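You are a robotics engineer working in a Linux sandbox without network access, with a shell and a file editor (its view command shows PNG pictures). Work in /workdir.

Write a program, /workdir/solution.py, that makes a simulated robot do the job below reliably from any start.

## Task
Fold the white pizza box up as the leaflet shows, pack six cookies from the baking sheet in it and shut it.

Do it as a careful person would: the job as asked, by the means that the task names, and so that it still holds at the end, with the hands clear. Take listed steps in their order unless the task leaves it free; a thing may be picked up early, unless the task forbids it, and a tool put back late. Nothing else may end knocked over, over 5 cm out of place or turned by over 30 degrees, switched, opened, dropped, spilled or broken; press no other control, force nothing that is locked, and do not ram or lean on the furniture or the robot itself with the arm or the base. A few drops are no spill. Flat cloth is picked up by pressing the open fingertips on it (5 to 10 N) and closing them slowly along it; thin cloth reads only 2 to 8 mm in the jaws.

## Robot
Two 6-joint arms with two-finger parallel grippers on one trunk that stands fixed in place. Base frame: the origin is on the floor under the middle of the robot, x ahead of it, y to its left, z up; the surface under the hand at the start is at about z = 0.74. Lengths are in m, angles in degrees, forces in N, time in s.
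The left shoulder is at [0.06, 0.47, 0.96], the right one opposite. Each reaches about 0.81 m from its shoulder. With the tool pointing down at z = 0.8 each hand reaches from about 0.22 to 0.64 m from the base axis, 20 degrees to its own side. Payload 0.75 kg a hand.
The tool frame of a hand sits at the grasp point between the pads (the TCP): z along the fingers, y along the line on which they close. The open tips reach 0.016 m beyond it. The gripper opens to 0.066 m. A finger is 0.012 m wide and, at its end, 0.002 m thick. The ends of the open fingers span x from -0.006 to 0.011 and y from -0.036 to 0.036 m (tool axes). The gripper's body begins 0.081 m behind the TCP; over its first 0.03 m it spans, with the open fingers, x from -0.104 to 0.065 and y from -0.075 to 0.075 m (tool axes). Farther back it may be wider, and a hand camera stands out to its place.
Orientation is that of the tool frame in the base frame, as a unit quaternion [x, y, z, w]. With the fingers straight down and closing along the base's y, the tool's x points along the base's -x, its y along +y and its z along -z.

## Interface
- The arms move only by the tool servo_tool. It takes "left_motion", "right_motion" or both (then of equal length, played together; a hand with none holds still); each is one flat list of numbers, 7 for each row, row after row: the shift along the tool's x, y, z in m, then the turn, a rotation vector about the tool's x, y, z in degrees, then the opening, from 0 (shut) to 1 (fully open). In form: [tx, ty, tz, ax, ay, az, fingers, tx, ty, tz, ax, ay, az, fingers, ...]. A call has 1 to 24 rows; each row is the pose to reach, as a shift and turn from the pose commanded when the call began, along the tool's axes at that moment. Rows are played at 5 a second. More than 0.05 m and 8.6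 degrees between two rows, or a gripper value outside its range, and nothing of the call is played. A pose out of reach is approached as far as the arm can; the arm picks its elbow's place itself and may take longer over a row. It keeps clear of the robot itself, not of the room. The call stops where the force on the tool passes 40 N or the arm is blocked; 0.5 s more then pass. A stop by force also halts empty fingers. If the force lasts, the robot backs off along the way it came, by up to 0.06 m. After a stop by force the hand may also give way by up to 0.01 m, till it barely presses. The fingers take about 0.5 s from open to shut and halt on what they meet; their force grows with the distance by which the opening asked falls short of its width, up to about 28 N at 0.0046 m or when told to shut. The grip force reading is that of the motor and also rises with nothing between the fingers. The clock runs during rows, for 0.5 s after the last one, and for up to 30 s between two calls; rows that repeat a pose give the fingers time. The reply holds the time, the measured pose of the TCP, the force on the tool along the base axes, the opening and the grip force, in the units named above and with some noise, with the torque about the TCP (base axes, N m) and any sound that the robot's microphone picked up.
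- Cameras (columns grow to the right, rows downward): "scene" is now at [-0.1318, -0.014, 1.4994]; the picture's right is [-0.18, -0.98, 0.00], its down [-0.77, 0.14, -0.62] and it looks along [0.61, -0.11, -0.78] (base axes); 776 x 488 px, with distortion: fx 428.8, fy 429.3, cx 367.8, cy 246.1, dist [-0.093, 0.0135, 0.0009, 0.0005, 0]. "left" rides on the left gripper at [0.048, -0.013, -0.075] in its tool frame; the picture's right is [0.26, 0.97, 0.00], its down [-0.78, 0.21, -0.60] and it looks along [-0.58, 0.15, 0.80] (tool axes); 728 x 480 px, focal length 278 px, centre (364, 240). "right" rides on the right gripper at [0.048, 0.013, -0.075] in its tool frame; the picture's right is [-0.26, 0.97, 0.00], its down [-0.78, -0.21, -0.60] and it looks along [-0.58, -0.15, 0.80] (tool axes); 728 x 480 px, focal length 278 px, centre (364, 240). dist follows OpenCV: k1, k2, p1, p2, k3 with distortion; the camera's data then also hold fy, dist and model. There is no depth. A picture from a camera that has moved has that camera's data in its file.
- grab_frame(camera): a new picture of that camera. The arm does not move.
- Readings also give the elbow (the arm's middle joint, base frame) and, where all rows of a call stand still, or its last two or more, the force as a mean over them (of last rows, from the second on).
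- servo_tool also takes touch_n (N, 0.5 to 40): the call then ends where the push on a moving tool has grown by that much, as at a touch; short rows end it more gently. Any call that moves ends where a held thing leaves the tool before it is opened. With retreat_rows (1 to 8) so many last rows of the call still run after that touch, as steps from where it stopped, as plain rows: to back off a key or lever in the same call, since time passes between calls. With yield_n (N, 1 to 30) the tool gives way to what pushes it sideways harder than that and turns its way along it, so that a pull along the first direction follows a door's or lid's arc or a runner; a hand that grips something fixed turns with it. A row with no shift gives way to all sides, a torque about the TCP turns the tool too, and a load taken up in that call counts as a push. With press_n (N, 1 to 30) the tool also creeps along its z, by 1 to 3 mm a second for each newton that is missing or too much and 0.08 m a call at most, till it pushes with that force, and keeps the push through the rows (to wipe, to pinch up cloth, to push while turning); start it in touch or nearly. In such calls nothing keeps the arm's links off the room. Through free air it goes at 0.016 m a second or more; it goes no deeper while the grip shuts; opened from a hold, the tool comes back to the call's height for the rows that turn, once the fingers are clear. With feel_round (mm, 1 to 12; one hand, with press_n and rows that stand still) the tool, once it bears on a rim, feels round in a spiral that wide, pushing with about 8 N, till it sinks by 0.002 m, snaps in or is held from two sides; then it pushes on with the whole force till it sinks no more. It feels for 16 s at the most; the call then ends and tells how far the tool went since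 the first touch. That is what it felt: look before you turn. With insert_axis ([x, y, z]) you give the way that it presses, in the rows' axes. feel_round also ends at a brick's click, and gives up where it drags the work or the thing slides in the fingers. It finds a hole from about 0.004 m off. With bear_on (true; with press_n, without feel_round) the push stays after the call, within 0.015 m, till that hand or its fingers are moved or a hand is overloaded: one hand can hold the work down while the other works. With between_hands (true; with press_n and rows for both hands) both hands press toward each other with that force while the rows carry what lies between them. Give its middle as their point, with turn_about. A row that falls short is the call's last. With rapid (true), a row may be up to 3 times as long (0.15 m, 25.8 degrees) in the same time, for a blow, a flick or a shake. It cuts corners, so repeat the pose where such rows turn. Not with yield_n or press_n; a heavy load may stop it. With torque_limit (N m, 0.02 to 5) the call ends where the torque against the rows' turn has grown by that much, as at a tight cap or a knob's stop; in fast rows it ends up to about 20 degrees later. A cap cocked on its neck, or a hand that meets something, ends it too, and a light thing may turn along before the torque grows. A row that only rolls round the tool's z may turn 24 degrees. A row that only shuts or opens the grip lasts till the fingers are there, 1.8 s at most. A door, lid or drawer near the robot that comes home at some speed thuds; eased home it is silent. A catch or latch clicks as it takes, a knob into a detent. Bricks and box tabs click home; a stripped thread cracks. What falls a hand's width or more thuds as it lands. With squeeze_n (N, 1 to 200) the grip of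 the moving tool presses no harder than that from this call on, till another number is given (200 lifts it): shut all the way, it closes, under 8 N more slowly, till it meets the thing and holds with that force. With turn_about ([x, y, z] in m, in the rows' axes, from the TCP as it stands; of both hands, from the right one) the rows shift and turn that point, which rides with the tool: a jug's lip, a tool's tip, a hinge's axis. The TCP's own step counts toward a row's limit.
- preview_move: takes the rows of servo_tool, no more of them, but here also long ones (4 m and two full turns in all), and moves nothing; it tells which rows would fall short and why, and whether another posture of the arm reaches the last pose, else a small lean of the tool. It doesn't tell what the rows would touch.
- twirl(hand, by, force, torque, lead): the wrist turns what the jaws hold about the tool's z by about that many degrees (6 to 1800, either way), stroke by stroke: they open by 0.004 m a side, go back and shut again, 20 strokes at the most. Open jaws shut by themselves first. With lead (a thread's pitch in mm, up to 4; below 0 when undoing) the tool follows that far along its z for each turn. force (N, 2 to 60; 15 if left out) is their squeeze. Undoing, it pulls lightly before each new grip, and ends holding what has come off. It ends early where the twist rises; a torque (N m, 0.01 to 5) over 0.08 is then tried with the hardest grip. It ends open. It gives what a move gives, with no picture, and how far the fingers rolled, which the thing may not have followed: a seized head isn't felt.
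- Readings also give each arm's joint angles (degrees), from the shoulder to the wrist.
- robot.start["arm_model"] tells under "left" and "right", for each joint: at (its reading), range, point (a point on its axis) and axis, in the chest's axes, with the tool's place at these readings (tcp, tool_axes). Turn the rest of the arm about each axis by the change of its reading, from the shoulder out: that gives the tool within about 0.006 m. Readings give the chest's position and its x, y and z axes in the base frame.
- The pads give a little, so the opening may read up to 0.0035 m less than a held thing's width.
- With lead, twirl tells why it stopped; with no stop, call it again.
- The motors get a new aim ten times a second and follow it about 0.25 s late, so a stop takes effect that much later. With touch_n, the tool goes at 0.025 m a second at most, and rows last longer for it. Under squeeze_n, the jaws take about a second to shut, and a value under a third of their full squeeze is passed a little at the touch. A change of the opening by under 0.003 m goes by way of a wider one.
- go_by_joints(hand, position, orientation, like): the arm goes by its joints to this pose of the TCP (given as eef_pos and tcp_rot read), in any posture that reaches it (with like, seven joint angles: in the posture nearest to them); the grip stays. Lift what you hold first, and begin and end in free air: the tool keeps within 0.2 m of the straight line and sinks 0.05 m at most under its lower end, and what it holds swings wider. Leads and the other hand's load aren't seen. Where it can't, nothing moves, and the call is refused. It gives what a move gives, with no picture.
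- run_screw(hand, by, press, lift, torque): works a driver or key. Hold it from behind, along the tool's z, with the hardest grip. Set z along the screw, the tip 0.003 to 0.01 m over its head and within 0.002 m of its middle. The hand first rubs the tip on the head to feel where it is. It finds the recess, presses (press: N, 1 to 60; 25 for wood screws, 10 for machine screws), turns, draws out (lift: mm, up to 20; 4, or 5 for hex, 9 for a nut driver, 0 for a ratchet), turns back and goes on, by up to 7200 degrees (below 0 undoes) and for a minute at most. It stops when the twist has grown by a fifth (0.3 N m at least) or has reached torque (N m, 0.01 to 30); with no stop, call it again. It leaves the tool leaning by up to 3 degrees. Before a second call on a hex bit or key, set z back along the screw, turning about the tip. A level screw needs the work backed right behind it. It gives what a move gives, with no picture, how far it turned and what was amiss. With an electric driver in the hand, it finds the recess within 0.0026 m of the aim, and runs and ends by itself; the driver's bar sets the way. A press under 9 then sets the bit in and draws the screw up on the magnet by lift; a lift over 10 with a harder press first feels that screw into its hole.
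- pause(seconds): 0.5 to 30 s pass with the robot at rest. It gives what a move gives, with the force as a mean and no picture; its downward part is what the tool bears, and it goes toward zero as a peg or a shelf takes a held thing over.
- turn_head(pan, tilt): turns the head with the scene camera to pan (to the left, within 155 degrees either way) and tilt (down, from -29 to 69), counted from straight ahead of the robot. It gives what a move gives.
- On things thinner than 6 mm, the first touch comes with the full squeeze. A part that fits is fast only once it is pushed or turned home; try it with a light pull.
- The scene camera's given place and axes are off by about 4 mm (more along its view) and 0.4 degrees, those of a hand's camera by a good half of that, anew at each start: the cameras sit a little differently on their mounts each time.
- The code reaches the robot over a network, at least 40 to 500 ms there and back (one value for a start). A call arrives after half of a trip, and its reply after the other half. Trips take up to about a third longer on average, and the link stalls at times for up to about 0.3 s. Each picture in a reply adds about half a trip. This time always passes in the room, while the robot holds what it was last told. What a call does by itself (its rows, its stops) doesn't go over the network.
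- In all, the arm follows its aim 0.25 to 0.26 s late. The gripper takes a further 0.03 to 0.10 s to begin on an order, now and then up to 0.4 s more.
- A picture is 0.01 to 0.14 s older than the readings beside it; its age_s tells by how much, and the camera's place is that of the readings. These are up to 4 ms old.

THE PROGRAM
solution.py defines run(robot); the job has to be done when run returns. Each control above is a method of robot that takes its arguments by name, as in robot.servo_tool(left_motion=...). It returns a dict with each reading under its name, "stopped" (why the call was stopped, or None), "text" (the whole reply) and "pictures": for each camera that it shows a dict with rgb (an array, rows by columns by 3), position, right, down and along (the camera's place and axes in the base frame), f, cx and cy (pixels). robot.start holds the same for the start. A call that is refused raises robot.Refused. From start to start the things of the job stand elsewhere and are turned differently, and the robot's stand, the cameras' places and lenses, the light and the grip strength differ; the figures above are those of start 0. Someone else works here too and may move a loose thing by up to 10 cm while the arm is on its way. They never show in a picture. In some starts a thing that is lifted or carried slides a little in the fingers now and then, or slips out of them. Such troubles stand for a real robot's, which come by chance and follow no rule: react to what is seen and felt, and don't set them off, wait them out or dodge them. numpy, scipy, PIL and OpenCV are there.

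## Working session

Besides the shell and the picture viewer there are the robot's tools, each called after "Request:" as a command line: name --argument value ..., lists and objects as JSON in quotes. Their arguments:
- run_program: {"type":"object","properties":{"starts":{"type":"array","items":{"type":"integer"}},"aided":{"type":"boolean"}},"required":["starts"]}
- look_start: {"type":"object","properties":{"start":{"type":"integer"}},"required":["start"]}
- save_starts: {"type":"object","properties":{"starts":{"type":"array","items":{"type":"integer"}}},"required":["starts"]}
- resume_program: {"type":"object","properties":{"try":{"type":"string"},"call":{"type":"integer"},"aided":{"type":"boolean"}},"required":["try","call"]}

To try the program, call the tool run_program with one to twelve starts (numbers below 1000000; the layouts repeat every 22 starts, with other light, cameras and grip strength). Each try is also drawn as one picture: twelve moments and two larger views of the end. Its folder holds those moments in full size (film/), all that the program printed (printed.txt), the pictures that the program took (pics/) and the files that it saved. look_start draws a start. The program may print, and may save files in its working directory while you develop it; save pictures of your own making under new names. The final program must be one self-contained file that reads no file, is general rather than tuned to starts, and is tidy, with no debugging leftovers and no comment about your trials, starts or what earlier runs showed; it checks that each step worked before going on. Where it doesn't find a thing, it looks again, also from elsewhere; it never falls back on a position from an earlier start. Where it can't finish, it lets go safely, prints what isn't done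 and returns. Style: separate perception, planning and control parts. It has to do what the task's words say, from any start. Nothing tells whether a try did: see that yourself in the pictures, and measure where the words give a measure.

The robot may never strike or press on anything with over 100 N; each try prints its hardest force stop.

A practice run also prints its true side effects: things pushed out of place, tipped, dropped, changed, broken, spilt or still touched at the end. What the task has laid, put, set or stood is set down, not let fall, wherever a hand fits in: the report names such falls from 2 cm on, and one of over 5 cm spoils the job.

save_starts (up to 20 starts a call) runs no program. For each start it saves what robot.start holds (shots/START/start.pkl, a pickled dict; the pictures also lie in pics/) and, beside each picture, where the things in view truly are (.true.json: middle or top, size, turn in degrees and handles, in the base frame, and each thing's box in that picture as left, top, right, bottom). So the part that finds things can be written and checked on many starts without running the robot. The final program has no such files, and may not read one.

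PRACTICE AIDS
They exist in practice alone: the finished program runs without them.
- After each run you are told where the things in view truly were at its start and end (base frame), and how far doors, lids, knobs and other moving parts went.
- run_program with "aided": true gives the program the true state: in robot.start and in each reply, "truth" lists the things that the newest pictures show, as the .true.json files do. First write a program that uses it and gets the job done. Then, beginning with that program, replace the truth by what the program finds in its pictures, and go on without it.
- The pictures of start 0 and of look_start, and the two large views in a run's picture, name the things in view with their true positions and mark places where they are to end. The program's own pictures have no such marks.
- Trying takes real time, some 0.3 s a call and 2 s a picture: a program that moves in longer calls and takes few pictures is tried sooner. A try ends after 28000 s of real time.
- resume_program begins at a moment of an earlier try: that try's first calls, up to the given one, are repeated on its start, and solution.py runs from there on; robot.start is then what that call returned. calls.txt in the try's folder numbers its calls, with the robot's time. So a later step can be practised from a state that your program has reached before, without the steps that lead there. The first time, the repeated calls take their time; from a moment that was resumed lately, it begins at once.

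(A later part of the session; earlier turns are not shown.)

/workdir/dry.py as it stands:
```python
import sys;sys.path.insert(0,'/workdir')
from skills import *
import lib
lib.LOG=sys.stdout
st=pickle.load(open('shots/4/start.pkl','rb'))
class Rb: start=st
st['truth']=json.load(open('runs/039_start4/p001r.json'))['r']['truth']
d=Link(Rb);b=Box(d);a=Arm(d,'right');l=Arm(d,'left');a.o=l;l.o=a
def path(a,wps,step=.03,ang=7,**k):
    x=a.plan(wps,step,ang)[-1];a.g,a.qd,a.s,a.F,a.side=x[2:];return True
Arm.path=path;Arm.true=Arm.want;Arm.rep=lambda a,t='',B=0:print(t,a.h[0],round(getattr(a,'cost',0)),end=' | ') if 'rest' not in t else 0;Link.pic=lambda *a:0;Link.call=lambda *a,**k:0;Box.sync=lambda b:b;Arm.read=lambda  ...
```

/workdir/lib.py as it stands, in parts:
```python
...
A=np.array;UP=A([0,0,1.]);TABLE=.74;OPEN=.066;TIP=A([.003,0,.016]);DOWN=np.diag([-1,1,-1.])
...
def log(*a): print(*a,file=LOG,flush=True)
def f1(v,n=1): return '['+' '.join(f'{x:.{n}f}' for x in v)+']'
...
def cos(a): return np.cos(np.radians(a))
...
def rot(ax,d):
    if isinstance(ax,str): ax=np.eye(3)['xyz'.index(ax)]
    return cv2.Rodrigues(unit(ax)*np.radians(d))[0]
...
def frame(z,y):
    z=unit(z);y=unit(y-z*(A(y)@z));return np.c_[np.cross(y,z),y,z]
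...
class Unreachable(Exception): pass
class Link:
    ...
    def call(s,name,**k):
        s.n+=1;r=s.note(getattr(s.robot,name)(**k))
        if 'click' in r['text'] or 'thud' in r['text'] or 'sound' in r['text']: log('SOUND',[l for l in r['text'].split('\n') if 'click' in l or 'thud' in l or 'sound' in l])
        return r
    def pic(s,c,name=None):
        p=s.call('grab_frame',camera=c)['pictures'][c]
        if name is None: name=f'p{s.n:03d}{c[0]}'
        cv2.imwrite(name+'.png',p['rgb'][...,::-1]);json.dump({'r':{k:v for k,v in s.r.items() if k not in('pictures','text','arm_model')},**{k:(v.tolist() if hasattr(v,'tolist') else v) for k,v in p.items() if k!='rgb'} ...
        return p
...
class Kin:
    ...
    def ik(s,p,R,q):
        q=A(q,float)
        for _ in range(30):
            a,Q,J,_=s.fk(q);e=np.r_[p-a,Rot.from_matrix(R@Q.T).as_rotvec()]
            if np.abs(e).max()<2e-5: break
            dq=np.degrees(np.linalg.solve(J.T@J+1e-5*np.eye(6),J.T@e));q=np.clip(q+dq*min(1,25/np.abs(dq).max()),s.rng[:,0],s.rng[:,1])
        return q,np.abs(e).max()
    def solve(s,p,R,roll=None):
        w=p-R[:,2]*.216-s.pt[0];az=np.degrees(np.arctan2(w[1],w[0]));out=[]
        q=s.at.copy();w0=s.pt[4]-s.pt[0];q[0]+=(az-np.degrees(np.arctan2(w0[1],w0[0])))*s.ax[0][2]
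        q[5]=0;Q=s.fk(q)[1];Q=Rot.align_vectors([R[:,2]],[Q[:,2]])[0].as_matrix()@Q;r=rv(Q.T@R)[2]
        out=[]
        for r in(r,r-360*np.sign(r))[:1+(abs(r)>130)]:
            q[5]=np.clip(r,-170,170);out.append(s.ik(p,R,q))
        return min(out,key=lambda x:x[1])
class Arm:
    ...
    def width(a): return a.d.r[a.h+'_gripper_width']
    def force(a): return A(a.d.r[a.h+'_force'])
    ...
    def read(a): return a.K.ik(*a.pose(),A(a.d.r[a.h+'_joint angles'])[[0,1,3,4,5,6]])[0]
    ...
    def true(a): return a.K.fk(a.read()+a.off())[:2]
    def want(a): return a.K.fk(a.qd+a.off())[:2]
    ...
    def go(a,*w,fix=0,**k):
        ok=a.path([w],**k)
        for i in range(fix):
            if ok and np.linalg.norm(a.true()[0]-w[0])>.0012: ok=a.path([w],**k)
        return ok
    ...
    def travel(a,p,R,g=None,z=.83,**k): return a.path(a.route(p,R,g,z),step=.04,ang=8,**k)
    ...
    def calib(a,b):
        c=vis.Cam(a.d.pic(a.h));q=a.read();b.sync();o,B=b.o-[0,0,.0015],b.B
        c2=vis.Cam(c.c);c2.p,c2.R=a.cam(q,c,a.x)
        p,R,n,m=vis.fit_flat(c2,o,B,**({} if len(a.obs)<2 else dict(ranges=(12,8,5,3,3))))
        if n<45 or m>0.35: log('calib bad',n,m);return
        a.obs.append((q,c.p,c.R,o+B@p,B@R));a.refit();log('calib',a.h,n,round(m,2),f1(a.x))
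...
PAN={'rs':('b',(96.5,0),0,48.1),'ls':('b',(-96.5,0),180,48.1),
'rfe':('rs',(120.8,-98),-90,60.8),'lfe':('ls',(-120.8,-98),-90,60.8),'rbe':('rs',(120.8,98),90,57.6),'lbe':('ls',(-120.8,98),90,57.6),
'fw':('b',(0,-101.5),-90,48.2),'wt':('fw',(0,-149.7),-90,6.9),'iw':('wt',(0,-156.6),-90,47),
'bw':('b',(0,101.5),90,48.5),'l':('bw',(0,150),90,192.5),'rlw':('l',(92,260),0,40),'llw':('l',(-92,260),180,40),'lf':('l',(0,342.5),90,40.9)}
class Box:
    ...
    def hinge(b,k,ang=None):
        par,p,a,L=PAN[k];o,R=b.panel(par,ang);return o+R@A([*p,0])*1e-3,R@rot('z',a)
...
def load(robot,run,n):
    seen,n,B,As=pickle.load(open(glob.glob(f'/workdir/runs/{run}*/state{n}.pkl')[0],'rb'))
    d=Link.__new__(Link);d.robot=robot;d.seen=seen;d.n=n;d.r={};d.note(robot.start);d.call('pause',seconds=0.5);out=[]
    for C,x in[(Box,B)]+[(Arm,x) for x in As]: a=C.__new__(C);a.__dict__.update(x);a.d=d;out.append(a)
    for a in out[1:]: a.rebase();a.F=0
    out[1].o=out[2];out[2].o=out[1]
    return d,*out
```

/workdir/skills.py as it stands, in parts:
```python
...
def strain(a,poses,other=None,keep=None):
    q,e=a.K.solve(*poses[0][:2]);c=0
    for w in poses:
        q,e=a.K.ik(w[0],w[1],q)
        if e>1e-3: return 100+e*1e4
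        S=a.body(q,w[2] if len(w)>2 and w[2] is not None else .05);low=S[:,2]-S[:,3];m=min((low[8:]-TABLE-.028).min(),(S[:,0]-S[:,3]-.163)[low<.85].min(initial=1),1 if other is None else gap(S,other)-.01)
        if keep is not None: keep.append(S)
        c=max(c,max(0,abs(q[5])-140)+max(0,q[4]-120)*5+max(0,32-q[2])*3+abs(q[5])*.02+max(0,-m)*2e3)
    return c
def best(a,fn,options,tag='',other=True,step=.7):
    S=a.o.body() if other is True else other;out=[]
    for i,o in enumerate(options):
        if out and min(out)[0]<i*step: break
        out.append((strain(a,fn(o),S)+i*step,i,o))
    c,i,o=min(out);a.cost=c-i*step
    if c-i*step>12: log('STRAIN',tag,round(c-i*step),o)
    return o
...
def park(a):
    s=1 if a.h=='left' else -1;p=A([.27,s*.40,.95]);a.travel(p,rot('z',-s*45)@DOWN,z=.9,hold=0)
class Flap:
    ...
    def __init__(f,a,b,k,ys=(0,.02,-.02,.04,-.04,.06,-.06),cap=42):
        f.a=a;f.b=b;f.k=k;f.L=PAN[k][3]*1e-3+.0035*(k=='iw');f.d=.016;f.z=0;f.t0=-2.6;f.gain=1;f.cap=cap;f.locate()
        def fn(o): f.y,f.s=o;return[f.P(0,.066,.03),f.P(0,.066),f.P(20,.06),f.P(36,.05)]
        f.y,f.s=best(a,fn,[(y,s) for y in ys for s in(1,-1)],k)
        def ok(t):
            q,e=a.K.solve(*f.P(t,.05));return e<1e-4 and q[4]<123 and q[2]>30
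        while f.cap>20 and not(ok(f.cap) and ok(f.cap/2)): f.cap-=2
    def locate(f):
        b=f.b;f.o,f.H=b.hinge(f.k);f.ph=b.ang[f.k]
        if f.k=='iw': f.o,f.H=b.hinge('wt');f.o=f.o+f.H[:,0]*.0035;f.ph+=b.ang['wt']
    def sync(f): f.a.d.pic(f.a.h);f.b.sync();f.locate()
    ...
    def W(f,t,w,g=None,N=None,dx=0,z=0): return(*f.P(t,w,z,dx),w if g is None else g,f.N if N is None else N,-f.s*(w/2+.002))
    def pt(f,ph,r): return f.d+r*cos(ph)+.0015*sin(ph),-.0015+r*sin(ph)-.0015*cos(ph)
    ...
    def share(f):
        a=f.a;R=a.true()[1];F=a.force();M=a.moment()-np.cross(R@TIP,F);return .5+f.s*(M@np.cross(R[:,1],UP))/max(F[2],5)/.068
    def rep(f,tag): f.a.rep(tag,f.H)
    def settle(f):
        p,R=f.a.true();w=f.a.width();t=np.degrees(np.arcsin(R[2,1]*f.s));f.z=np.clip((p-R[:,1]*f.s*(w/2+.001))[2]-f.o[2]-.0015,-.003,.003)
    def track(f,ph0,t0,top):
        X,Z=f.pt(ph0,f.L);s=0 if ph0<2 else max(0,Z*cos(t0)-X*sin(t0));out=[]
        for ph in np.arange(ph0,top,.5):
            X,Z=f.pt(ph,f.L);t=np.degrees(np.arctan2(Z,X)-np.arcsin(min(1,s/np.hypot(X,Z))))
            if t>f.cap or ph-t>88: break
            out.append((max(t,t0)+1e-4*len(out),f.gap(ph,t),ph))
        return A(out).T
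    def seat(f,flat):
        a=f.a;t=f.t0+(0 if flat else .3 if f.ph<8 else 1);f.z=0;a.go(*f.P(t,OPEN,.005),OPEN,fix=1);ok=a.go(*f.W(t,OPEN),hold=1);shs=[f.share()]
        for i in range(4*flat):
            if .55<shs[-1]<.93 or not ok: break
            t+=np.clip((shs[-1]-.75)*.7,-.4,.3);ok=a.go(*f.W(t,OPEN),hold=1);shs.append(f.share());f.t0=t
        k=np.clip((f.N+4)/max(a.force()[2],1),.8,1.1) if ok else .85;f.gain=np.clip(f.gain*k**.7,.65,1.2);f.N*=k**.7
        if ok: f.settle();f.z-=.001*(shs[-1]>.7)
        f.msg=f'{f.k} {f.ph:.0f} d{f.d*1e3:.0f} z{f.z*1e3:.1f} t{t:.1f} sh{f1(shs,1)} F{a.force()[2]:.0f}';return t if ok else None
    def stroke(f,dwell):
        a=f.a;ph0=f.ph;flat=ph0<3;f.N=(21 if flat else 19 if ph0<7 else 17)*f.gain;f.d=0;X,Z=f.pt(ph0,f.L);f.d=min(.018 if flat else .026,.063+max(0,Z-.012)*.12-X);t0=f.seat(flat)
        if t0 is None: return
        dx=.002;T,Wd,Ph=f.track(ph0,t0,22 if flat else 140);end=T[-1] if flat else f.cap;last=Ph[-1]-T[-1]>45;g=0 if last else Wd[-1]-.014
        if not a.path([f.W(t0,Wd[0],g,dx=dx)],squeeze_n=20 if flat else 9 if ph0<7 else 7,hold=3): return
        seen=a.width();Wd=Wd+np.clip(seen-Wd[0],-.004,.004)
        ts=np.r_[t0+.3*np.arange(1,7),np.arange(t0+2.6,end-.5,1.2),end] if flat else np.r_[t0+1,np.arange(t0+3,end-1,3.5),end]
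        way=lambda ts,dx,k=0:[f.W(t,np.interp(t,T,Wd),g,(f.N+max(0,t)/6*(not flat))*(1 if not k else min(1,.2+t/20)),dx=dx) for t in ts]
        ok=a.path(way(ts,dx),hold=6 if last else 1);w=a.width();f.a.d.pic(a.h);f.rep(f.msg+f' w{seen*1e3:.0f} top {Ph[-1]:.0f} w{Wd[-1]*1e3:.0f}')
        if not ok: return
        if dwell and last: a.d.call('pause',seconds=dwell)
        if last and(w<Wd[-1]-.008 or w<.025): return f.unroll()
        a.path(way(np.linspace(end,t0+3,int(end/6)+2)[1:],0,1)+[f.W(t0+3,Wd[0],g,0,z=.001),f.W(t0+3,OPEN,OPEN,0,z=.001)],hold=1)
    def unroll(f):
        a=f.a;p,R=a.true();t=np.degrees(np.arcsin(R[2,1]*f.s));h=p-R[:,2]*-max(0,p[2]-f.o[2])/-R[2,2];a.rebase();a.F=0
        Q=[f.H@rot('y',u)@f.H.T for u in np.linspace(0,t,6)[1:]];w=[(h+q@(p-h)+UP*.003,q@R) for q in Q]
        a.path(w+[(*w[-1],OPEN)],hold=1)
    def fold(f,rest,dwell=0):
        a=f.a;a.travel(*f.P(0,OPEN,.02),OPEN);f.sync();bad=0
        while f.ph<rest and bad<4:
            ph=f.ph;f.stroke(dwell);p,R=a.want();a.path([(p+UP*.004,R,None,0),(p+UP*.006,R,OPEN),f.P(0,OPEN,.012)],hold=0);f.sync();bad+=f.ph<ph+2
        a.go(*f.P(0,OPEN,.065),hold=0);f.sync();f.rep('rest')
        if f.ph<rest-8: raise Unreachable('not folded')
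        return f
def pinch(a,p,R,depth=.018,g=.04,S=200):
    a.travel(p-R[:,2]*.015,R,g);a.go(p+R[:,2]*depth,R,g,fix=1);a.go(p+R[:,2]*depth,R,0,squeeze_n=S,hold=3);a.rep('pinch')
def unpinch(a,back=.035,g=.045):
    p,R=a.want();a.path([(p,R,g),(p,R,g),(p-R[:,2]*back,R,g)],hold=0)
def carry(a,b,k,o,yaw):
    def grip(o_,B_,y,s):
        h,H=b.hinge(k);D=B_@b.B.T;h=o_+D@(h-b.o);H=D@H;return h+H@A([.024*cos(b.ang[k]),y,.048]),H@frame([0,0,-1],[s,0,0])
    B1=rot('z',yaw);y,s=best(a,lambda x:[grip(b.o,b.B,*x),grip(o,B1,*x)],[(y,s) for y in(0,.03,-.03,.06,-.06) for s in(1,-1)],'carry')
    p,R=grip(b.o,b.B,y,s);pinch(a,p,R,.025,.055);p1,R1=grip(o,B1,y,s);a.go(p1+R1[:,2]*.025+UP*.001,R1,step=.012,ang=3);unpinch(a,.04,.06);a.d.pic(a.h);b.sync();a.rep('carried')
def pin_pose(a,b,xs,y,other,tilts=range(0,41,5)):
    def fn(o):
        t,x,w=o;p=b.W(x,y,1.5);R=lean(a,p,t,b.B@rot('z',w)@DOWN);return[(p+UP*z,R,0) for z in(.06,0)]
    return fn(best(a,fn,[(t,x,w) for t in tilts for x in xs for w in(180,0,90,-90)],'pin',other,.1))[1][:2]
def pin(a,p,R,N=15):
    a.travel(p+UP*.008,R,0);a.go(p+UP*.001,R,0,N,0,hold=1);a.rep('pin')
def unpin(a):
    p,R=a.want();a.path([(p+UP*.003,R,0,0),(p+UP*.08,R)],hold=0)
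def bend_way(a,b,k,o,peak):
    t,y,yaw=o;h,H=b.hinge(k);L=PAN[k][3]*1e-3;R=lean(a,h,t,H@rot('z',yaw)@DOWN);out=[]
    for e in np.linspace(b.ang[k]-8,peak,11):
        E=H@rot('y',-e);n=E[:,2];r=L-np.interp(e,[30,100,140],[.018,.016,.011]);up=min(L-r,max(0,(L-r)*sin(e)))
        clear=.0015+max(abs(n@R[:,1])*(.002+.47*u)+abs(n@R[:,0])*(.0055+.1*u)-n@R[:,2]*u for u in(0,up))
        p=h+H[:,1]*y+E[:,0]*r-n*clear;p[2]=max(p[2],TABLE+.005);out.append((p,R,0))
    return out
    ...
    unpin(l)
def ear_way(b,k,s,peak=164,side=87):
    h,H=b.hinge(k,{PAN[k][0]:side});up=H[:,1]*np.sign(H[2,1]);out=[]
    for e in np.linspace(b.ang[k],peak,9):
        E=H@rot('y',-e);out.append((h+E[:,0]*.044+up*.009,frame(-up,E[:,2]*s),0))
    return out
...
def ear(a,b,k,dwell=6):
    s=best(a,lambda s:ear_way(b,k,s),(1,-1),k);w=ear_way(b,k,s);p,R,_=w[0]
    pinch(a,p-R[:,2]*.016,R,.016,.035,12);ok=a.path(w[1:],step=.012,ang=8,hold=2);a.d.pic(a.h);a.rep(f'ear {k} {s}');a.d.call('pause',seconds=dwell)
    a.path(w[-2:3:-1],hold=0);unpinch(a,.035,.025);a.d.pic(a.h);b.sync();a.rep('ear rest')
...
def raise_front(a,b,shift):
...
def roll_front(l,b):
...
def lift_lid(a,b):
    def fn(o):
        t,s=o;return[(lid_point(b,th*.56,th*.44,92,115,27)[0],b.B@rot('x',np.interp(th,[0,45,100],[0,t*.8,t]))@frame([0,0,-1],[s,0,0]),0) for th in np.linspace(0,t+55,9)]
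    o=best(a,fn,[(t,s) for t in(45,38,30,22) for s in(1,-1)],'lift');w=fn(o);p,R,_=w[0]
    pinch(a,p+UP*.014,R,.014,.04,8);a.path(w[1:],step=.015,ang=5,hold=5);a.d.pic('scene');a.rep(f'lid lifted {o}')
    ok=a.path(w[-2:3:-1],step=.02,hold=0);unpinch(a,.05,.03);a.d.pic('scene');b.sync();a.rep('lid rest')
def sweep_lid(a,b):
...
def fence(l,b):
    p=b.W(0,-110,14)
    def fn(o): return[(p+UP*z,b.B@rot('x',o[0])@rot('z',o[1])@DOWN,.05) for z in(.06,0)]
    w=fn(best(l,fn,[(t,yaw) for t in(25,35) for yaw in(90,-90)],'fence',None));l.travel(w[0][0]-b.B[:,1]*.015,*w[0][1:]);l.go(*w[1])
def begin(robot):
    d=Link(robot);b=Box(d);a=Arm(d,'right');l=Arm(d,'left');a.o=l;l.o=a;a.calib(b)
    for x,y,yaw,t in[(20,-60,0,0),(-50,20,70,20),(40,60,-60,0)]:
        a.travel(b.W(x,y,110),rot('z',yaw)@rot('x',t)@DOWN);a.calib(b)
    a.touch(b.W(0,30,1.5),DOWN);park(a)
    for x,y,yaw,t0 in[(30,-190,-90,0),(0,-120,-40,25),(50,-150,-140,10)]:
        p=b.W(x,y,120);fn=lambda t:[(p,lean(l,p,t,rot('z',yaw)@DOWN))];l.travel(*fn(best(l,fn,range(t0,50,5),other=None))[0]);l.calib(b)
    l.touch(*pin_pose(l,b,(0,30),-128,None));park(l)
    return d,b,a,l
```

```bash
cd /workdir; python3 - <<'E'
s=open('skills.py').read()
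s=s.replace("max(0,q[4]-120)*5+","max(0,q[4]-120)*5+max(0,13-q[4])*3+")
i=s.index("        def ok(t):");j=s.index("    def locate(f)")
s=s[:i]+'''        q=a.K.solve(*f.P(0,.05))[0]
        for t in range(0,cap+1,2):
            q,e=a.K.ik(*f.P(t,.05),q)
            if t>20 and not(e<1e-4 and 11<q[4]<123 and q[2]>30): break
            f.cap=t
'''+s[j:]
i=s.index("    def seat(f,flat)");j=s.index("def pinch(")
s=s[:i]+'''    def seat(f,flat):
        a=f.a;t=f.t0+(0 if flat else .3 if f.ph<8 else 1);f.z=0;goal=f.N+3;f.N*=f.gain
        a.go(*f.P(t,OPEN,.005),OPEN,fix=1);ok=a.go(*f.W(t,OPEN,N=f.N*.75),hold=1);f.N*=.75;shs=[];Fs=[]
        for i in range(5):
            if not ok: f.gain*=.8;break
            F=a.force()[2];sh=f.share();shs.append(sh);Fs.append(F);level=not flat or .5<sh<.95
            if level and -4<F-goal<5 or i==4: f.gain=np.clip(f.N/(goal-3),.4,1.3);break
            if not level: t+=np.clip((sh-.75)*.7,-.4,.3);f.t0=t=np.clip(t,-3.4,-2)
            f.N=np.clip(f.N+np.clip(goal-F,-8,6)*.7,5,28);ok=a.go(*f.W(t,OPEN),hold=1)
        if ok: f.settle();f.z-=.001*(shs[-1]>.7)
        f.msg=f'{f.k} {f.ph:.0f} t{t:.1f} sh{f1(shs[-2:],1)} F{f1(Fs,0)} N{f.N:.0f}';return t if ok else None
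    def tilt(f): return np.degrees(np.arcsin(f.a.true()[1][2,1]*f.s))
    def stroke(f):
        a=f.a;ph0=f.ph;flat=ph0<3;f.N=20 if flat else 18 if ph0<7 else 16;f.d=0;X,Z=f.pt(ph0,f.L);f.d=min(.026,.063+max(0,Z-.012)*.12-X);t0=f.seat(flat)
        if t0 is None: return
        dx=.002;T,Wd,Ph=f.track(ph0,t0,24 if flat else 92);end=T[-1];g=Wd[-1]-.014;seated=f.tilt()
        if flat:
            t0-=.4
            if not a.path([f.W(t0,Wd[0],g,dx=-.001)],squeeze_n=8,hold=3): return
            up=f.tilt()-seated+.25
            if up>.25: t0-=up;a.path([f.W(t0,Wd[0],g,dx=-.001)],hold=1)
        if not a.path([f.W(t0,Wd[0],g,dx=0 if flat else dx)],squeeze_n=17 if flat else 10 if ph0<7 else 8,hold=1 if flat else 3): return
        seen=a.width();Wd=Wd+np.clip(seen-Wd[0],-.004,.004);f.msg+=f' dt{f.tilt()-seated:.1f}'
        ts=np.r_[t0+.4*np.arange(1,7),np.arange(t0+3.4,end-.5,1.2),end] if flat else np.r_[t0+1,t0+2.5,np.arange(t0+4.5,end-1,3),end]
        way=lambda ts,dx,k=0:[f.W(t,np.interp(t,T,Wd),g,(f.N+max(0,t)/6*(not flat))*(1 if not k else min(1,.2+t/20)),dx=dx) for t in ts]
        ok=a.path(way(ts,dx),hold=1 if flat else 4);f.a.d.pic(a.h);f.rep(f.msg+f' w{seen*1e3:.0f} top {Ph[-1]:.0f} w{Wd[-1]*1e3:.0f}')
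        if ok: a.path(way(np.linspace(end,t0+3,int(end/6)+2)[1:],0,1)+[f.W(t0+3,Wd[0],g,0,z=.001),f.W(t0+3,OPEN,OPEN,0,z=.001)],hold=1)
    def fold(f,rest=30):
        a=f.a;a.travel(*f.P(0,OPEN,.02),OPEN);f.sync();bad=0
        while f.ph<rest and bad<4:
            ph=f.ph;f.stroke();p,R=a.want();a.path([(p+UP*.004,R,None,0),(p+UP*.006,R,OPEN),f.P(0,OPEN,.012)],hold=0);f.sync();bad+=f.ph<ph+2
        a.go(*f.P(0,OPEN,.05),hold=0)
        if f.ph<rest-8: raise Unreachable('not folded')
        return f
def wring(a,b,k,peak=136,dwell=20):
    h,H=b.hinge(k);L=PAN[k][3]*1e-3;ph=b.ang[k];r=L-.019
    def pose(e,y,s,out):
        E=H@rot('y',-e);return h+H@A([out,y,.001])+E[:,0]*r,frame(-E[:,0],E[:,2]*s)
    def fn(o):
        e0,e1,y,s=o;out=.6*L*(cos(ph)-cos(e0));return[(*pose(e,y,s,out),OPEN if e==e0 else 0) for e in np.linspace(e0,e1,9)]
    opts=[(max(ph,e0),e1,y,s) for e0 in(58,66,74) for e1 in range(peak,peak-21,-4) for y in(0,.03,-.03,.055,-.055) for s in(1,-1)]
    opts.sort(key=lambda o:(o[0]-58)*.3+peak-o[1]+abs(o[2])*40);o=best(a,fn,opts,k,step=.08);w=fn(o);p,R,_=w[0]
    pinch(a,p-R[:,2]*.018,R,.018,OPEN);ok=a.path([(*x[:2],0) for x in w[1:]],step=.012,ang=6,hold=2);a.d.pic(a.h);a.rep(f'wring {k} {o}')
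    if ok: a.d.call('pause',seconds=dwell);a.go(*pose(.6*o[1]+8,*o[2:],.6*L*(cos(ph)-cos(o[0]))),ang=6,hold=0) if 0 else a.path([(*x[:2],0) for x,e in zip(w[::-1],np.linspace(o[1],o[0],9)) if e>.6*o[1]],hold=0)
    unpinch(a,.04,.04);a.d.pic(a.h);b.sync();a.rep('rest')
def crease(a,b,k,peak=163,dwell=4):
    h,H=b.hinge(k);L=PAN[k][3]*1e-3;ph=b.ang[k]
    def fn(o):
        y,yaw=o;R=H@rot('z',yaw)@DOWN;out=[]
        for e in np.linspace(ph,peak,13):
            E=H@rot('y',-e);out.append((h+H[:,1]*y+E[:,0]*L+UP*.0015*abs(cos(e))+H[:,0]*np.interp(e,[90,150],[0,.004]),R,0,np.interp(e,[110,150],[6,3.5])))
        return out
    o=best(a,fn,[(y,yaw) for y in(0,.03,-.03) for yaw in(0,180)],k);w=fn(o);p,R=w[0][:2]
    a.travel(p+UP*.008,R,0);a.go(p+UP*.004,R,fix=1);a.path(w[:1],hold=1);a.rep(f'crease {k} {o}');a.path(w[1:6],hold=0);a.rep('mid');ok=a.path(w[6:],hold=2);a.rep('top');a.d.call('pause',seconds=dwell)
    a.path([(x[0]+UP*.004,R,0,0) for x in w[-2:2:-1]]+[(w[3][0]+UP*.035,R)],hold=0);a.d.pic(a.h);b.sync();a.rep('rest')
def room(b,x,closed):
    """largest y of the box centre that keeps it off the cookie sheet"""
    t=b.d.seen['baking sheet'];R=rot('z',t['yaw'])[:2,:2];sx,sy=A(t['size'][:2])/2;u=np.linspace(-1,1,30)[:,None]
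    P=np.r_[u*[sx,0]+[0,sy],u*[sx,0]-[0,sy],u*[0,sy]+[sx,0],u*[0,sy]-[sx,0]]@R.T+t['centre'][:2]
    return P[np.abs(P[:,0]-x)<.115,1].min(initial=1)-(.105 if closed else .207)-.008
'''+s[j:]
s=s.replace("a.go(*pose(.6*o[1]+8,*o[2:],.6*L*(cos(ph)-cos(o[0]))),ang=6,hold=0) if 0 else ","")
i=s.index("def bend_way");j=s.index("def ear_way");s=s[:i]+s[j:]
s=s.replace("def ear_way(b,k,s,peak=164,side=87)","def ear_way(b,k,s,peak=165,side=86)")
s=s.replace("a.calib(b)\n    for x,y,yaw,t in[(20,-60,0,0),(-50,20,70,20),(40,60,-60,0)]","a.calib(b)\n    for x,y,yaw,t in[(20,-60,0,0),(-50,20,70,20),(40,60,-60,0),(-30,240,180,0)]").replace("park(a)\n    for x","park(a);d.pic('scene')\n    for x")
open('skills.py','w').write(s)
E
cat > main_dev.py <<'E'
import sys,traceback; sys.path.insert(0,'/workdir')
from skills import *
def run(robot):
    d,b,a,l=begin(robot);y0=b.o[1];y0=min(y0,-.185,room(b,.385,0));at=lambda x,y:A([x,y,b.o[2]])
    def look(y=200):
        a.travel(b.W(0,y,130),b.B@rot('z',180)@DOWN,0);d.pic('scene');b.sync()
    def tray():
        Flap(a,b,'ls').fold();wring(a,b,'ls');carry(a,b,'ls',at(.42,y0),180)
        Flap(a,b,'rs').fold();wring(a,b,'rs');carry(a,b,'rs',at(.385 if y0<-.21 else .36,y0),180)
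        look();pin(l,*pin_pose(l,b,(0,),-150,None));ear(a,b,'lbe');ear(a,b,'rbe');unpin(l);park(l)
        for k in('lfe','rfe'): ear(a,b,k)
        look(150);log('#front')
        raise_front(a,b,A([.385-b.o[0],np.clip(min(-.1,room(b,.385,0)+.03)-b.o[1],0,.08),0]));look(150)
        pin(a,*pin_pose(a,b,(0,),60,None,(15,)));d.pic('left');b.sync()
        roll_front(l,b);unpin(a)
    def lid():
        park(l);look();a.rep('#lid');y=max(y0,min(-.1,room(b,.385,b.ang['iw']>70)))
        for k,x in(('llw',.37),('rlw',.425),('lf',.39)):
            carry(a,b,'rs',at(x,y),180);Flap(a,b,k).fold();wring(a,b,k,dwell=12);crease(a,b,k,163 if k!='lf' else 168,4 if k!='lf' else 12)
        look(260)
        pin(l,*pin_pose(l,b,(0,30,55),-50,None,(15,20,25,30,35)));lift_lid(a,b);unpin(l);fence(l,b);sweep_lid(a,b);park(a);park(l);d.pic('scene');a.rep('end')
    for f in(tray,lid):
        try: f()
        except Unreachable: log(traceback.format_exc()[-500:])
E
cp main_dev.py solution.py
cat > t10.py <<'E'
from dry import *
import time
for k,x,y,yaw in(('ls',.443,-.223,199),('ls',.356,-.199,212),('ls',.468,-.193,178),('ls',.461,-.064,183),('rs',.42,-.22,180),('llw',.37,-.13,180),('rlw',.425,-.13,180),('lf',.39,-.13,180),('lf',.39,-.19,180)):
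    b.o=A([x,y,.7415]);b.B=rot('z',yaw);park(l);t=time.time()
    for j in b.ang: b.ang[j]=0
    f=Flap(a,b,k);print(k,f.y,f.s,f.cap,round(a.cost),end=' ');b.ang[k]=38
    try: wring(a,b,k);b.ang[k]=75;crease(a,b,k)
    except Unreachable as e: print(e)
    print(round(time.time()-t,1))
print([t for t in json.load(open('shots/6/pics/000_scene.true.json'))['things'] if 'sheet' in t['name']])
E
python3 t10.py
```

```text
ls 0.02 -1 42 2 STRAIN ls 318 (74, 136, -0.03, 1)
right 0.108 [26.4 65.7 25.9 2.0 104.3 -82.5] [0.574 -0.210 0.802]
4.6
ls 0.06 -1 42 3 pinch r 2 | wring ls (74, 136, 0.055, 1) r 2 | crease ls (0, 0) r 0 | mid r 0 | top r 0 | 1.8
ls 0 -1 42 1 STRAIN ls 392 (74, 136, -0.055, 1)
right 0.010 [20.1 70.0 2.0 6.6 119.6 -65.5] [0.594 -0.252 0.802]
5.2
STRAIN ls 1064 (-0.06, 1)
ls -0.06 1 20 1064 STRAIN ls 1568 (74, 136, 0.03, -1)
right 0.059 [36.6 59.0 27.0 8.1 101.1 123.9] [0.588 -0.027 0.802]
5.4
rs 0 1 42 1 pinch r 1 | wring rs (58, 136, 0, -1) r 1 | crease rs (0, 180) r 1 | mid r 1 | top r 1 | 1.1
llw 0 -1 22 2 pinch r 2 | wring llw (58, 136, 0.055, 1) r 2 | crease llw (0, 0) r 0 | mid r 0 | top r 0 | 0.8
rlw 0 1 42 2 pinch r 2 | wring rlw (58, 136, -0.055, -1) r 2 | crease rlw (0, 180) r 0 | mid r 0 | top r 0 | 1.1
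lf 0 -1 42 1 pinch r 1 | wring lf (58, 136, 0, 1) r 1 | crease lf (0, 0) r 2 | mid r 2 | top r 2 | 0.7
lf 0 -1 42 1 pinch r 1 | wring lf (58, 136, 0, 1) r 1 | crease lf (0, 0) r 2 | mid r 2 | top r 2 | 0.7
[{'name': 'baking sheet', 'centre': [0.358, 0.131, 0.742], 'size': [0.15, 0.25, 0.004], 'yaw': -17.0, 'tilt': 0, 'foot_top_z': [0.74, 0.744], 'box': [168, 201, 283, 263]}]
```

```bash
cd /workdir; python3 - <<'E'
s=open('skills.py').read()
s=s.replace("return[f.P(0,.066,.03),f.P(0,.066),f.P(20,.06),f.P(36,.05)]","return[f.P(0,.066,.03),f.P(0,.066)]+[f.P(t,.055) for t in(14,21,27,33,39)]")
s=s.replace("f.y,f.s=best(a,fn,[(y,s) for y in ys for s in(1,-1)],k)","f.y,f.s=best(a,fn,[(y,s) for y in ys if abs(y)<.05 or k[-1]!='w' or y*f.H[:,1]@b.B[:,1]<0 for s in(1,-1)],k);f.cost=a.cost")
s=s.replace("def stroke(f):","def stroke(f,top):").replace("24 if flat else 92","24 if flat else top")
i=s.index("    def fold(f");j=s.index("def crease(")
s=s[:i]+'''    def fold(f,dwell=20):
        a=f.a;a.travel(*f.P(0,OPEN,.02),OPEN);f.sync();bad=0
        while bad<4:
            need=30 if f.ph<16 else wring_plan(a,f.b,f.k)[0][0]-29
            if f.ph>=need: break
            ph=f.ph;f.stroke(max(90,need/.6+24));p,R=a.want();a.path([(p+UP*.004,R,None,0),(p+UP*.006,R,OPEN),f.P(0,OPEN,.012)],hold=0);f.sync();bad+=f.ph<ph+2
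        a.go(*f.P(0,OPEN,.05),hold=0)
        if bad>=4: raise Unreachable('not folded')
        wring(a,f.b,f.k,dwell)
def wring_plan(a,b,k,peak=136):
    h,H=b.hinge(k);L=PAN[k][3]*1e-3;r=L-.019
    def fn(o):
        e0,e1,y,s=o;out=.6*L*(cos(max(b.ang[k],e0-29))-cos(e0));E=[H@rot('y',-e) for e in np.linspace(e0,e1,9)]
        return[(h+H@A([out,y,.001])+E[:,0]*r,frame(-E[:,0],E[:,2]*s),0 if i else OPEN) for i,E in enumerate(E)]
    opts=[(e0,e1,y,s) for e0 in sorted({max(b.ang[k],e) for e in(58,66,74,82,90)}) for e1 in range(peak,peak-21,-5) for y in(0,.03,-.03,.055,-.055) for s in(1,-1)]
    opts.sort(key=lambda o:max(0,o[0]-29-b.ang[k])*.6+o[0]*.05+peak-o[1]+abs(o[2])*40);o=best(a,fn,opts,k,step=.08);return o,fn(o)
def wring(a,b,k,dwell):
    o,w=wring_plan(a,b,k);p,R,_=w[0]
    pinch(a,p-R[:,2]*.018,R,.018,OPEN);ok=a.path([(*x[:2],0) for x in w[1:]],step=.012,ang=6,hold=2);a.d.pic(a.h);a.rep(f'wring {k} {f1(o[:2],0)} {o[2:]}')
    if ok: a.d.call('pause',seconds=dwell);a.path([(*x[:2],0) for x,e in zip(w[::-1],np.linspace(o[1],o[0],9)) if e>.6*o[1]],hold=0)
    unpinch(a,.04,.04);a.d.pic(a.h);b.sync();a.rep('rest')
'''+s[j:]
open('skills.py','w').write(s)
s=open('main_dev.py').read()
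i=s.index("        Flap(a,b,'ls')");j=s.index("        look();pin(l")
s=s[:i]+'''        f=min((Flap(a,b,k) for k in('ls','rs')),key=lambda f:f.cost+(b.o[0]-.405)*(100 if f.k=='ls' else -100));f.fold()
        k='rs' if f.k=='ls' else 'ls';carry(a,b,f.k,at(.42 if k=='rs' else .35,y0),180)
        Flap(a,b,k).fold();carry(a,b,'rs',at(.385 if y0<-.21 else .36,y0),180)
'''+s[j:]
s=s.replace("Flap(a,b,k).fold();wring(a,b,k,dwell=12);","Flap(a,b,k).fold(12);")
open('main_dev.py','w').write(s)
s=open('t10.py').read()
i=s.index("for k,x");j=s.index("    b.o=")
s=s[:i]+"for k,x,y,yaw in(('rs',.443,-.223,199),('ls',.356,-.199,212),('ls',.381,-.119,178),('rs',.461,-.064,183),('ls',.35,-.185,180),('llw',.37,-.13,180),('rlw',.425,-.13,180)):\n"+s[j:s.index('print([t')].replace("wring(a,b,k)","wring(a,b,k,0)")
open('t10.py','w').write(s)
E
cp main_dev.py solution.py; python3 t10.py
```

```text
rs 0 1 42 2 pinch r 2 | wring rs [58 136] (-0.03, -1) r 2 | crease rs (0, 180) r 0 | mid r 0 | top r 0 | 1.3
ls 0.06 -1 42 2 pinch r 2 | wring ls [74 136] (0.055, 1) r 2 | crease ls (0, 0) r 0 | mid r 0 | top r 0 | 2.6
ls 0 -1 42 1 pinch r 1 | wring ls [74 136] (-0.03, 1) r 1 | crease ls (0, 0) r 1 | mid r 1 | top r 1 | 2.0
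rs 0.02 1 40 1 pinch r 1 | wring rs [58 131] (0.055, -1) r 1 | crease rs (0, 180) r 1 | mid r 1 | top r 1 | 2.6
ls 0 -1 42 1 pinch r 1 | wring ls [66 136] (0, 1) r 1 | crease ls (0, 0) r 1 | mid r 1 | top r 1 | 1.1
llw 0.06 -1 42 1 pinch r 2 | wring llw [58 136] (0.055, 1) r 2 | crease llw (0, 0) r 0 | mid r 0 | top r 0 | 1.6
rlw 0 1 42 2 pinch r 2 | wring rlw [66 136] (-0.03, -1) r 2 | crease rlw (0, 180) r 0 | mid r 0 | top r 0 | 1.4
```

Request:
run_program --starts '[6,0,13]' --aided true

```text
start 6: the program crashed; ended at 12 s after 7 calls; force stops 0; side effects: none; picture: runs/047_start6/film.png
truly, at the start (base frame, m): white pizza box middle [0.374, -0.221, 0.741], turned 175.0 degrees; cookie middle [0.397, 0.12, 0.753], turned -47.0 degrees; white pizza box inside top [0.374, -0.223, 0.743], turned 175.0 degrees; cookie middle [0.32, 0.142, 0.753], turned -97.0 degrees; cookie middle [0.343, 0.221, 0.753], turned 3.0 degrees; cookie middle [0.297, 0.064, 0.753], turned 163.0 degrees; cookie middle [0.373, 0.041, 0.753], turned -147.0 degrees; cookie middle [0.42, 0.198, 0.753], turned 53.0 degrees; baking sheet middle [0.358, 0.131, 0.742], turned -17.0 degrees; stand pillar middle [0.516, 0.252, 0.789], turned -90.0 degrees; stand pillar middle [0.568, 0.252, 0.789], turned -90.0 degrees; pink ice cream ball middle [0.526, 0.34, 0.771], turned -20.0 degrees; wafer roll middle [0.616, 0.252, 0.783], turned -90.0 degrees; white pizza box inner wall middle [0.391, -0.042, 0.741], turned to 0.0 degrees (shut 90.0, open 0.0); white pizza box wall top middle [0.388, -0.068, 0.741], turned to -0.0 degrees (shut 90.0, open 0.0); white pizza box right front ear middle [0.266, -0.083, 0.741], turned to -0.0 degrees (shut 90.0, open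 0.0)
truly, at the end (base frame, m): white pizza box middle [0.374, -0.221, 0.741], turned 175.0 degrees; cookie middle [0.397, 0.12, 0.753], turned -47.0 degrees; white pizza box inside top [0.374, -0.223, 0.743], turned 175.0 degrees; cookie middle [0.32, 0.142, 0.753], turned -97.0 degrees; cookie middle [0.343, 0.221, 0.753], turned 3.0 degrees; cookie middle [0.297, 0.064, 0.753], turned 163.0 degrees; cookie middle [0.373, 0.041, 0.753], turned -147.0 degrees; cookie middle [0.42, 0.198, 0.753], turned 53.0 degrees; white pizza box back wall middle [0.363, -0.346, 0.741], turned to -0.0 degrees (shut 90.0, open 0.0); white pizza box right side middle [0.254, -0.21, 0.741], turned to 0.0 degrees (shut 90.0, open 0.0); white pizza box right back ear middle [0.243, -0.335, 0.741], turned to 0.0 degrees (shut 90.0, open 0.0); white pizza box left side middle [0.495, -0.232, 0.741], turned to 0.0 degrees (shut 90.0, open 0.0); white pizza box left back ear middle [0.483, -0.356, 0.741], turned to 0.0 degrees (shut 90.0, open 0.0); white pizza box front wall middle [0.386, -0.096, 0.741], turned to -0.0 degrees (shut 90.0, open 0.0); white pizza box lid middle [0.352, -0.466, 0.741], turned to 0.0 degrees (shut 90.0, open 0.0); baking sheet middle [0.358, 0.131, 0.742], turned -17.0 degrees
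truly, parts that move: white pizza box inner wall turns from 90 (shut) to 0 (open) degrees: 0 at the start, 0 to 0 on the way, 0 at the end; white pizza box wall top turns from 90 (shut) to 0 (open) degrees: -0 at the start, -0 to -0 on the way, -0 at the end; white pizza box right front ear turns from 90 (shut) to 0 (open) degrees: -0 at the start, -0 to -0 on the way, -0 at the end; white pizza box front wall turns from 90 (shut) to 0 (open) degrees: -0 at the start, -0 to -0 on the way, -0 at the end; white pizza box right side turns from 90 (shut) to 0 (open) degrees: 0 at the start, 0 to 0 on the way, 0 at the end; white pizza box left side turns from 90 (shut) to 0 (open) degrees: 0 at the start, 0 to 0 on the way, 0 at the end; white pizza box left front ear turns from 90 (shut) to 0 (open) degrees: -0 at the start, -0 to -0 on the way, -0 at the end; white pizza box back wall turns from 90 (shut) to 0 (open) degrees: -0 at the start, -0 to -0 on the way, -0 at the end
Traceback (most recent call last):
  File "solution.py", line 4, in run
    d,b,a,l=begin(robot);y0=b.o[1];y0=min(y0,-.185,room(b,.385,0));at=lambda x,y:A([x,y,b.o[2]])
            ~~~~~^^^^^^^
  File "/workdir/skills.py", line 210, in begin
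    a.travel(b.W(x,y,110),rot('z',yaw)@rot('x',t)@DOWN);a.calib(b)
    ~~~~~~~~^^^^^^^^^^^^^^^^^^^^^^^^^^^^^^^^^^^^^^^^^^^
  File "/workdir/lib.py", line 141, in travel
    def travel(a,p,R,g=None,z=.83,**k): return a.path(a.route(p,R,g,z),step=.04,ang=8,**k)
                                               ~~~~~~^^^^^^^^^^^^^^^^^^^^^^^^^^^^^^^^^^^^^
  File "/workdir/lib.py", line 102, in path
    raw=a.plan(wps,step,ang);seq=[];p,R=a.cmd
  File "/workdir/lib.py", line 95, in plan
    if e>2e-3: raise Unreachable(f'{a.h} {e:.3f} {f1(qn)} {f1(p1,3)}')
               ^^^^^^^^^^^^^^^^^^^^^^^^^^^^^^^^^^^^^^^^^^^^^^^^^^^^^^^
lib.Unreachable: right 0.022 [-1.3 -7.0 137.6 6.1 50.7 -175.1] [0.382 -0.463 0.851]

start 0: the program crashed; ended at 12 s after 7 calls; force stops 0; side effects: none; picture: runs/047_start0/film.png
truly, at the start (base frame, m): white pizza box middle [0.443, -0.223, 0.741], turned -161.0 degrees; cookie middle [0.407, 0.16, 0.753], turned -161.0 degrees; white pizza box inside top [0.443, -0.225, 0.743], turned -161.0 degrees; cookie middle [0.338, 0.068, 0.753], turned 149.0 degrees; cookie middle [0.489, 0.172, 0.753], turned -61.0 degrees; cookie middle [0.501, 0.093, 0.753], turned -11.0 degrees; cookie middle [0.419, 0.081, 0.753], turned -111.0 degrees; cookie middle [0.326, 0.148, 0.753], turned 99.0 degrees; white pizza box right front ear middle [0.288, -0.142, 0.741], turned to -0.0 degrees (shut 90.0, open 0.0); white pizza box front wall middle [0.402, -0.104, 0.741], turned to -0.0 degrees (shut 90.0, open 0.0); white pizza box wall top middle [0.393, -0.078, 0.741], turned to -0.0 degrees (shut 90.0, open 0.0); white pizza box inner wall middle [0.385, -0.053, 0.741], turned to 0.0 degrees (shut 90.0, open 0.0); white pizza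 box right side middle [0.329, -0.262, 0.741], turned to 0.0 degrees (shut 90.0, open 0.0); baking sheet middle [0.413, 0.12, 0.742], turned -81.0 degrees; white pizza box left front ear middle [0.516, -0.064, 0.741], turned to -0.0 degrees (shut 90.0, open 0.0); white pizza box left side middle [0.557, -0.184, 0.741], turned to 0.0 degrees (shut 90.0, open 0.0)
truly, at the end (base frame, m): white pizza box middle [0.443, -0.223, 0.741], turned -161.0 degrees; cookie middle [0.407, 0.16, 0.753], turned -161.0 degrees; white pizza box inside top [0.443, -0.225, 0.743], turned -161.0 degrees; cookie middle [0.338, 0.068, 0.753], turned 149.0 degrees; cookie middle [0.489, 0.172, 0.753], turned -61.0 degrees; cookie middle [0.501, 0.093, 0.753], turned -11.0 degrees; cookie middle [0.419, 0.081, 0.753], turned -111.0 degrees; cookie middle [0.326, 0.148, 0.753], turned 99.0 degrees; white pizza box back wall middle [0.484, -0.342, 0.741], turned to -0.0 degrees (shut 90.0, open 0.0); white pizza box right side middle [0.329, -0.262, 0.741], turned to 0.0 degrees (shut 90.0, open 0.0); white pizza box right back ear middle [0.369, -0.381, 0.741], turned to 0.0 degrees (shut 90.0, open 0.0); white pizza box left side middle [0.557, -0.184, 0.741], turned to 0.0 degrees (shut 90.0, open 0.0); white pizza box left back ear middle [0.597, -0.303, 0.741], turned to 0.0 degrees (shut 90.0, open 0.0); white pizza box lid middle [0.523, -0.456, 0.741], turned to 0.0 degrees (shut 90.0, open 0.0); white pizza box front wall middle [0.402, -0.104, 0.741], turned to -0.0 degrees (shut 90.0, open 0.0); white pizza box right lid wing middle [0.419, -0.495, 0.741], turned to 0.0 degrees (shut 90.0, open 0.0)
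truly, parts that move: white pizza box right front ear turns from 90 (shut) to 0 (open) degrees: -0 at the start, -0 to -0 on the way, -0 at the end; white pizza box front wall turns from 90 (shut) to 0 (open) degrees: -0 at the start, -0 to -0 on the way, -0 at the end; white pizza box wall top turns from 90 (shut) to 0 (open) degrees: -0 at the start, -0 to -0 on the way, -0 at the end; white pizza box inner wall turns from 90 (shut) to 0 (open) degrees: 0 at the start, 0 to 0 on the way, 0 at the end; white pizza box right side turns from 90 (shut) to 0 (open) degrees: 0 at the start, 0 to 0 on the way, 0 at the end; white pizza box left front ear turns from 90 (shut) to 0 (open) degrees: -0 at the start, -0 to -0 on the way, -0 at the end; white pizza box left side turns from 90 (shut) to 0 (open) degrees: 0 at the start, 0 to 0 on the way, 0 at the end; white pizza box back wall turns from 90 (shut) to 0 (open) degrees: -0 at the start, -0 to -0 on the way, -0 at the end
Traceback (most recent call last):
  File "solution.py", line 4, in run
    d,b,a,l=begin(robot);y0=b.o[1];y0=min(y0,-.185,room(b,.385,0));at=lambda x,y:A([x,y,b.o[2]])
            ~~~~~^^^^^^^
  File "/workdir/skills.py", line 210, in begin
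    a.travel(b.W(x,y,110),rot('z',yaw)@rot('x',t)@DOWN);a.calib(b)
    ~~~~~~~~^^^^^^^^^^^^^^^^^^^^^^^^^^^^^^^^^^^^^^^^^^^
  File "/workdir/lib.py", line 141, in travel
    def travel(a,p,R,g=None,z=.83,**k): return a.path(a.route(p,R,g,z),step=.04,ang=8,**k)
                                               ~~~~~~^^^^^^^^^^^^^^^^^^^^^^^^^^^^^^^^^^^^^
  File "/workdir/lib.py", line 102, in path
    raw=a.plan(wps,step,ang);seq=[];p,R=a.cmd
  File "/workdir/lib.py", line 95, in plan
    if e>2e-3: raise Unreachable(f'{a.h} {e:.3f} {f1(qn)} {f1(p1,3)}')
               ^^^^^^^^^^^^^^^^^^^^^^^^^^^^^^^^^^^^^^^^^^^^^^^^^^^^^^^
lib.Unreachable: right 0.009 [3.3 20.0 100.9 0.0 60.2 -173.4] [0.549 -0.441 0.851]

start 13: the program ran to its end; ended at 920 s after 535 calls; force stops 7, the hardest at 44 N; side effects: cookie sheet was pushed out of place; picture: runs/047_start13/film.png
truly, at the start (base frame, m): white pizza box middle [0.356, -0.199, 0.741], turned -148.0 degrees; cookie middle [0.478, 0.12, 0.753], turned -20.0 degrees; white pizza box inside top [0.357, -0.201, 0.743], turned -148.0 degrees; cookie middle [0.478, 0.2, 0.753], turned -70.0 degrees; cookie middle [0.396, 0.2, 0.753], turned -170.0 degrees; cookie middle [0.314, 0.12, 0.753], turned 140.0 degrees; cookie middle [0.314, 0.2, 0.753], turned 90.0 degrees; cookie middle [0.396, 0.12, 0.753], turned -120.0 degrees; baking sheet middle [0.396, 0.16, 0.742], turned -90.0 degrees; stand pillar middle [0.516, 0.352, 0.789], turned -90.0 degrees; white pizza box front wall middle [0.29, -0.092, 0.741], turned to -0.0 degrees (shut 90.0, open 0.0); white pizza box wall top middle [0.276, -0.069, 0.741], turned to 0.0 degrees (shut 90.0, open 0.0); white pizza box inner wall middle [0.262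, -0.046, 0.741], turned to 0.0 degrees (shut 90.0, open 0.0); white pizza box left front ear middle [0.392, -0.027, 0.741], turned to -0.0 degrees (shut 90.0, open 0.0); white pizza box left side middle [0.459, -0.136, 0.741], turned to 0.0 degrees (shut 90.0, open 0.0); stand pillar middle [0.568, 0.352, 0.789], turned -90.0 degrees
truly, at the end (base frame, m): white pizza box middle [0.382, 0.039, 0.741], turned 175.0 degrees; cookie middle [0.465, 0.265, 0.753], turned -25.0 degrees; white pizza box inside top [0.381, 0.037, 0.743], turned 175.0 degrees; cookie middle [0.472, 0.344, 0.753], turned -76.0 degrees; cookie middle [0.391, 0.351, 0.753], turned -175.0 degrees; cookie middle [0.303, 0.277, 0.753], turned 136.0 degrees; cookie middle [0.309, 0.358, 0.753], turned 86.0 degrees; cookie middle [0.384, 0.271, 0.753], turned -125.0 degrees; white pizza box lid flap middle [0.36, -0.22, 0.93], turned to 79.2 degrees (shut 90.0, open 0.0); white pizza box right lid wing middle [0.274, -0.142, 0.863], turned to 89.6 degrees (shut 90.0, open 0.0); baking sheet middle [0.388, 0.32, 0.742], turned -95.0 degrees; white pizza box lid middle [0.365, -0.161, 0.847], turned to -10.3 degrees (shut 90.0, open 0.0); stand pillar middle [0.52, 0.418, 0.789], turned -102.0 degrees; white pizza box right front ear middle [0.278, 0.175, 0.757], turned to 0.6 degrees (shut 90.0, open 0.0); white pizza box left lid wing middle [0.457, -0.158, 0.863], turned to 91.5 degrees (shut 90.0, open 0.0); white pizza box inner wall middle [0.397, 0.218, 0.742], turned to 0.6 degrees (shut 90.0, open 0.0)
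truly, parts that move: white pizza box front wall turns from 90 (shut) to 0 (open) degrees: -0 at the start, -0.1 to 4.5 on the way, 0.3 at the end; white pizza box wall top turns from 90 (shut) to 0 (open) degrees: 0 at the start, -0.7 to 1.7 on the way, 0.6 at the end; white pizza box inner wall turns from 90 (shut) to 0 (open) degrees: 0 at the start, -0.1 to 1.3 on the way, 0.6 at the end; white pizza box left front ear turns from 90 (shut) to 0 (open) degrees: -0 at the start, -5.8 to 150.6 on the way, 88.3 at the end; white pizza box left side turns from 90 (shut) to 0 (open) degrees: 0 at the start, 0 to 138.4 on the way, 66.5 at the end; white pizza box right side turns from 90 (shut) to 0 (open) degrees: 0 at the start, 0 to 82.2 on the way, 40.1 at the end; white pizza box back wall turns from 90 (shut) to 0 (open) degrees: -0 at the start, -0.6 to 126.8 on the way, 53.8 at the end; white pizza box right back ear turns from 90 (shut) to 0 (open) degrees: 0 at the start, 0 to 0.6 on the way, 0.3 at the end
```

```bash
cd /workdir; ./lg 047_start6
```

```text
== /workdir/runs/047_start6
               ^^^^^^^^^^^^^^^^^^^^^^^^^^^^^^^^^^^^^^^^^^^^^^^^^^^^^^^
lib.Unreachable: right 0.022 [-1.3 -7.0 137.6 6.1 50.7 -175.1] [0.382 -0.463 0.851]
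```

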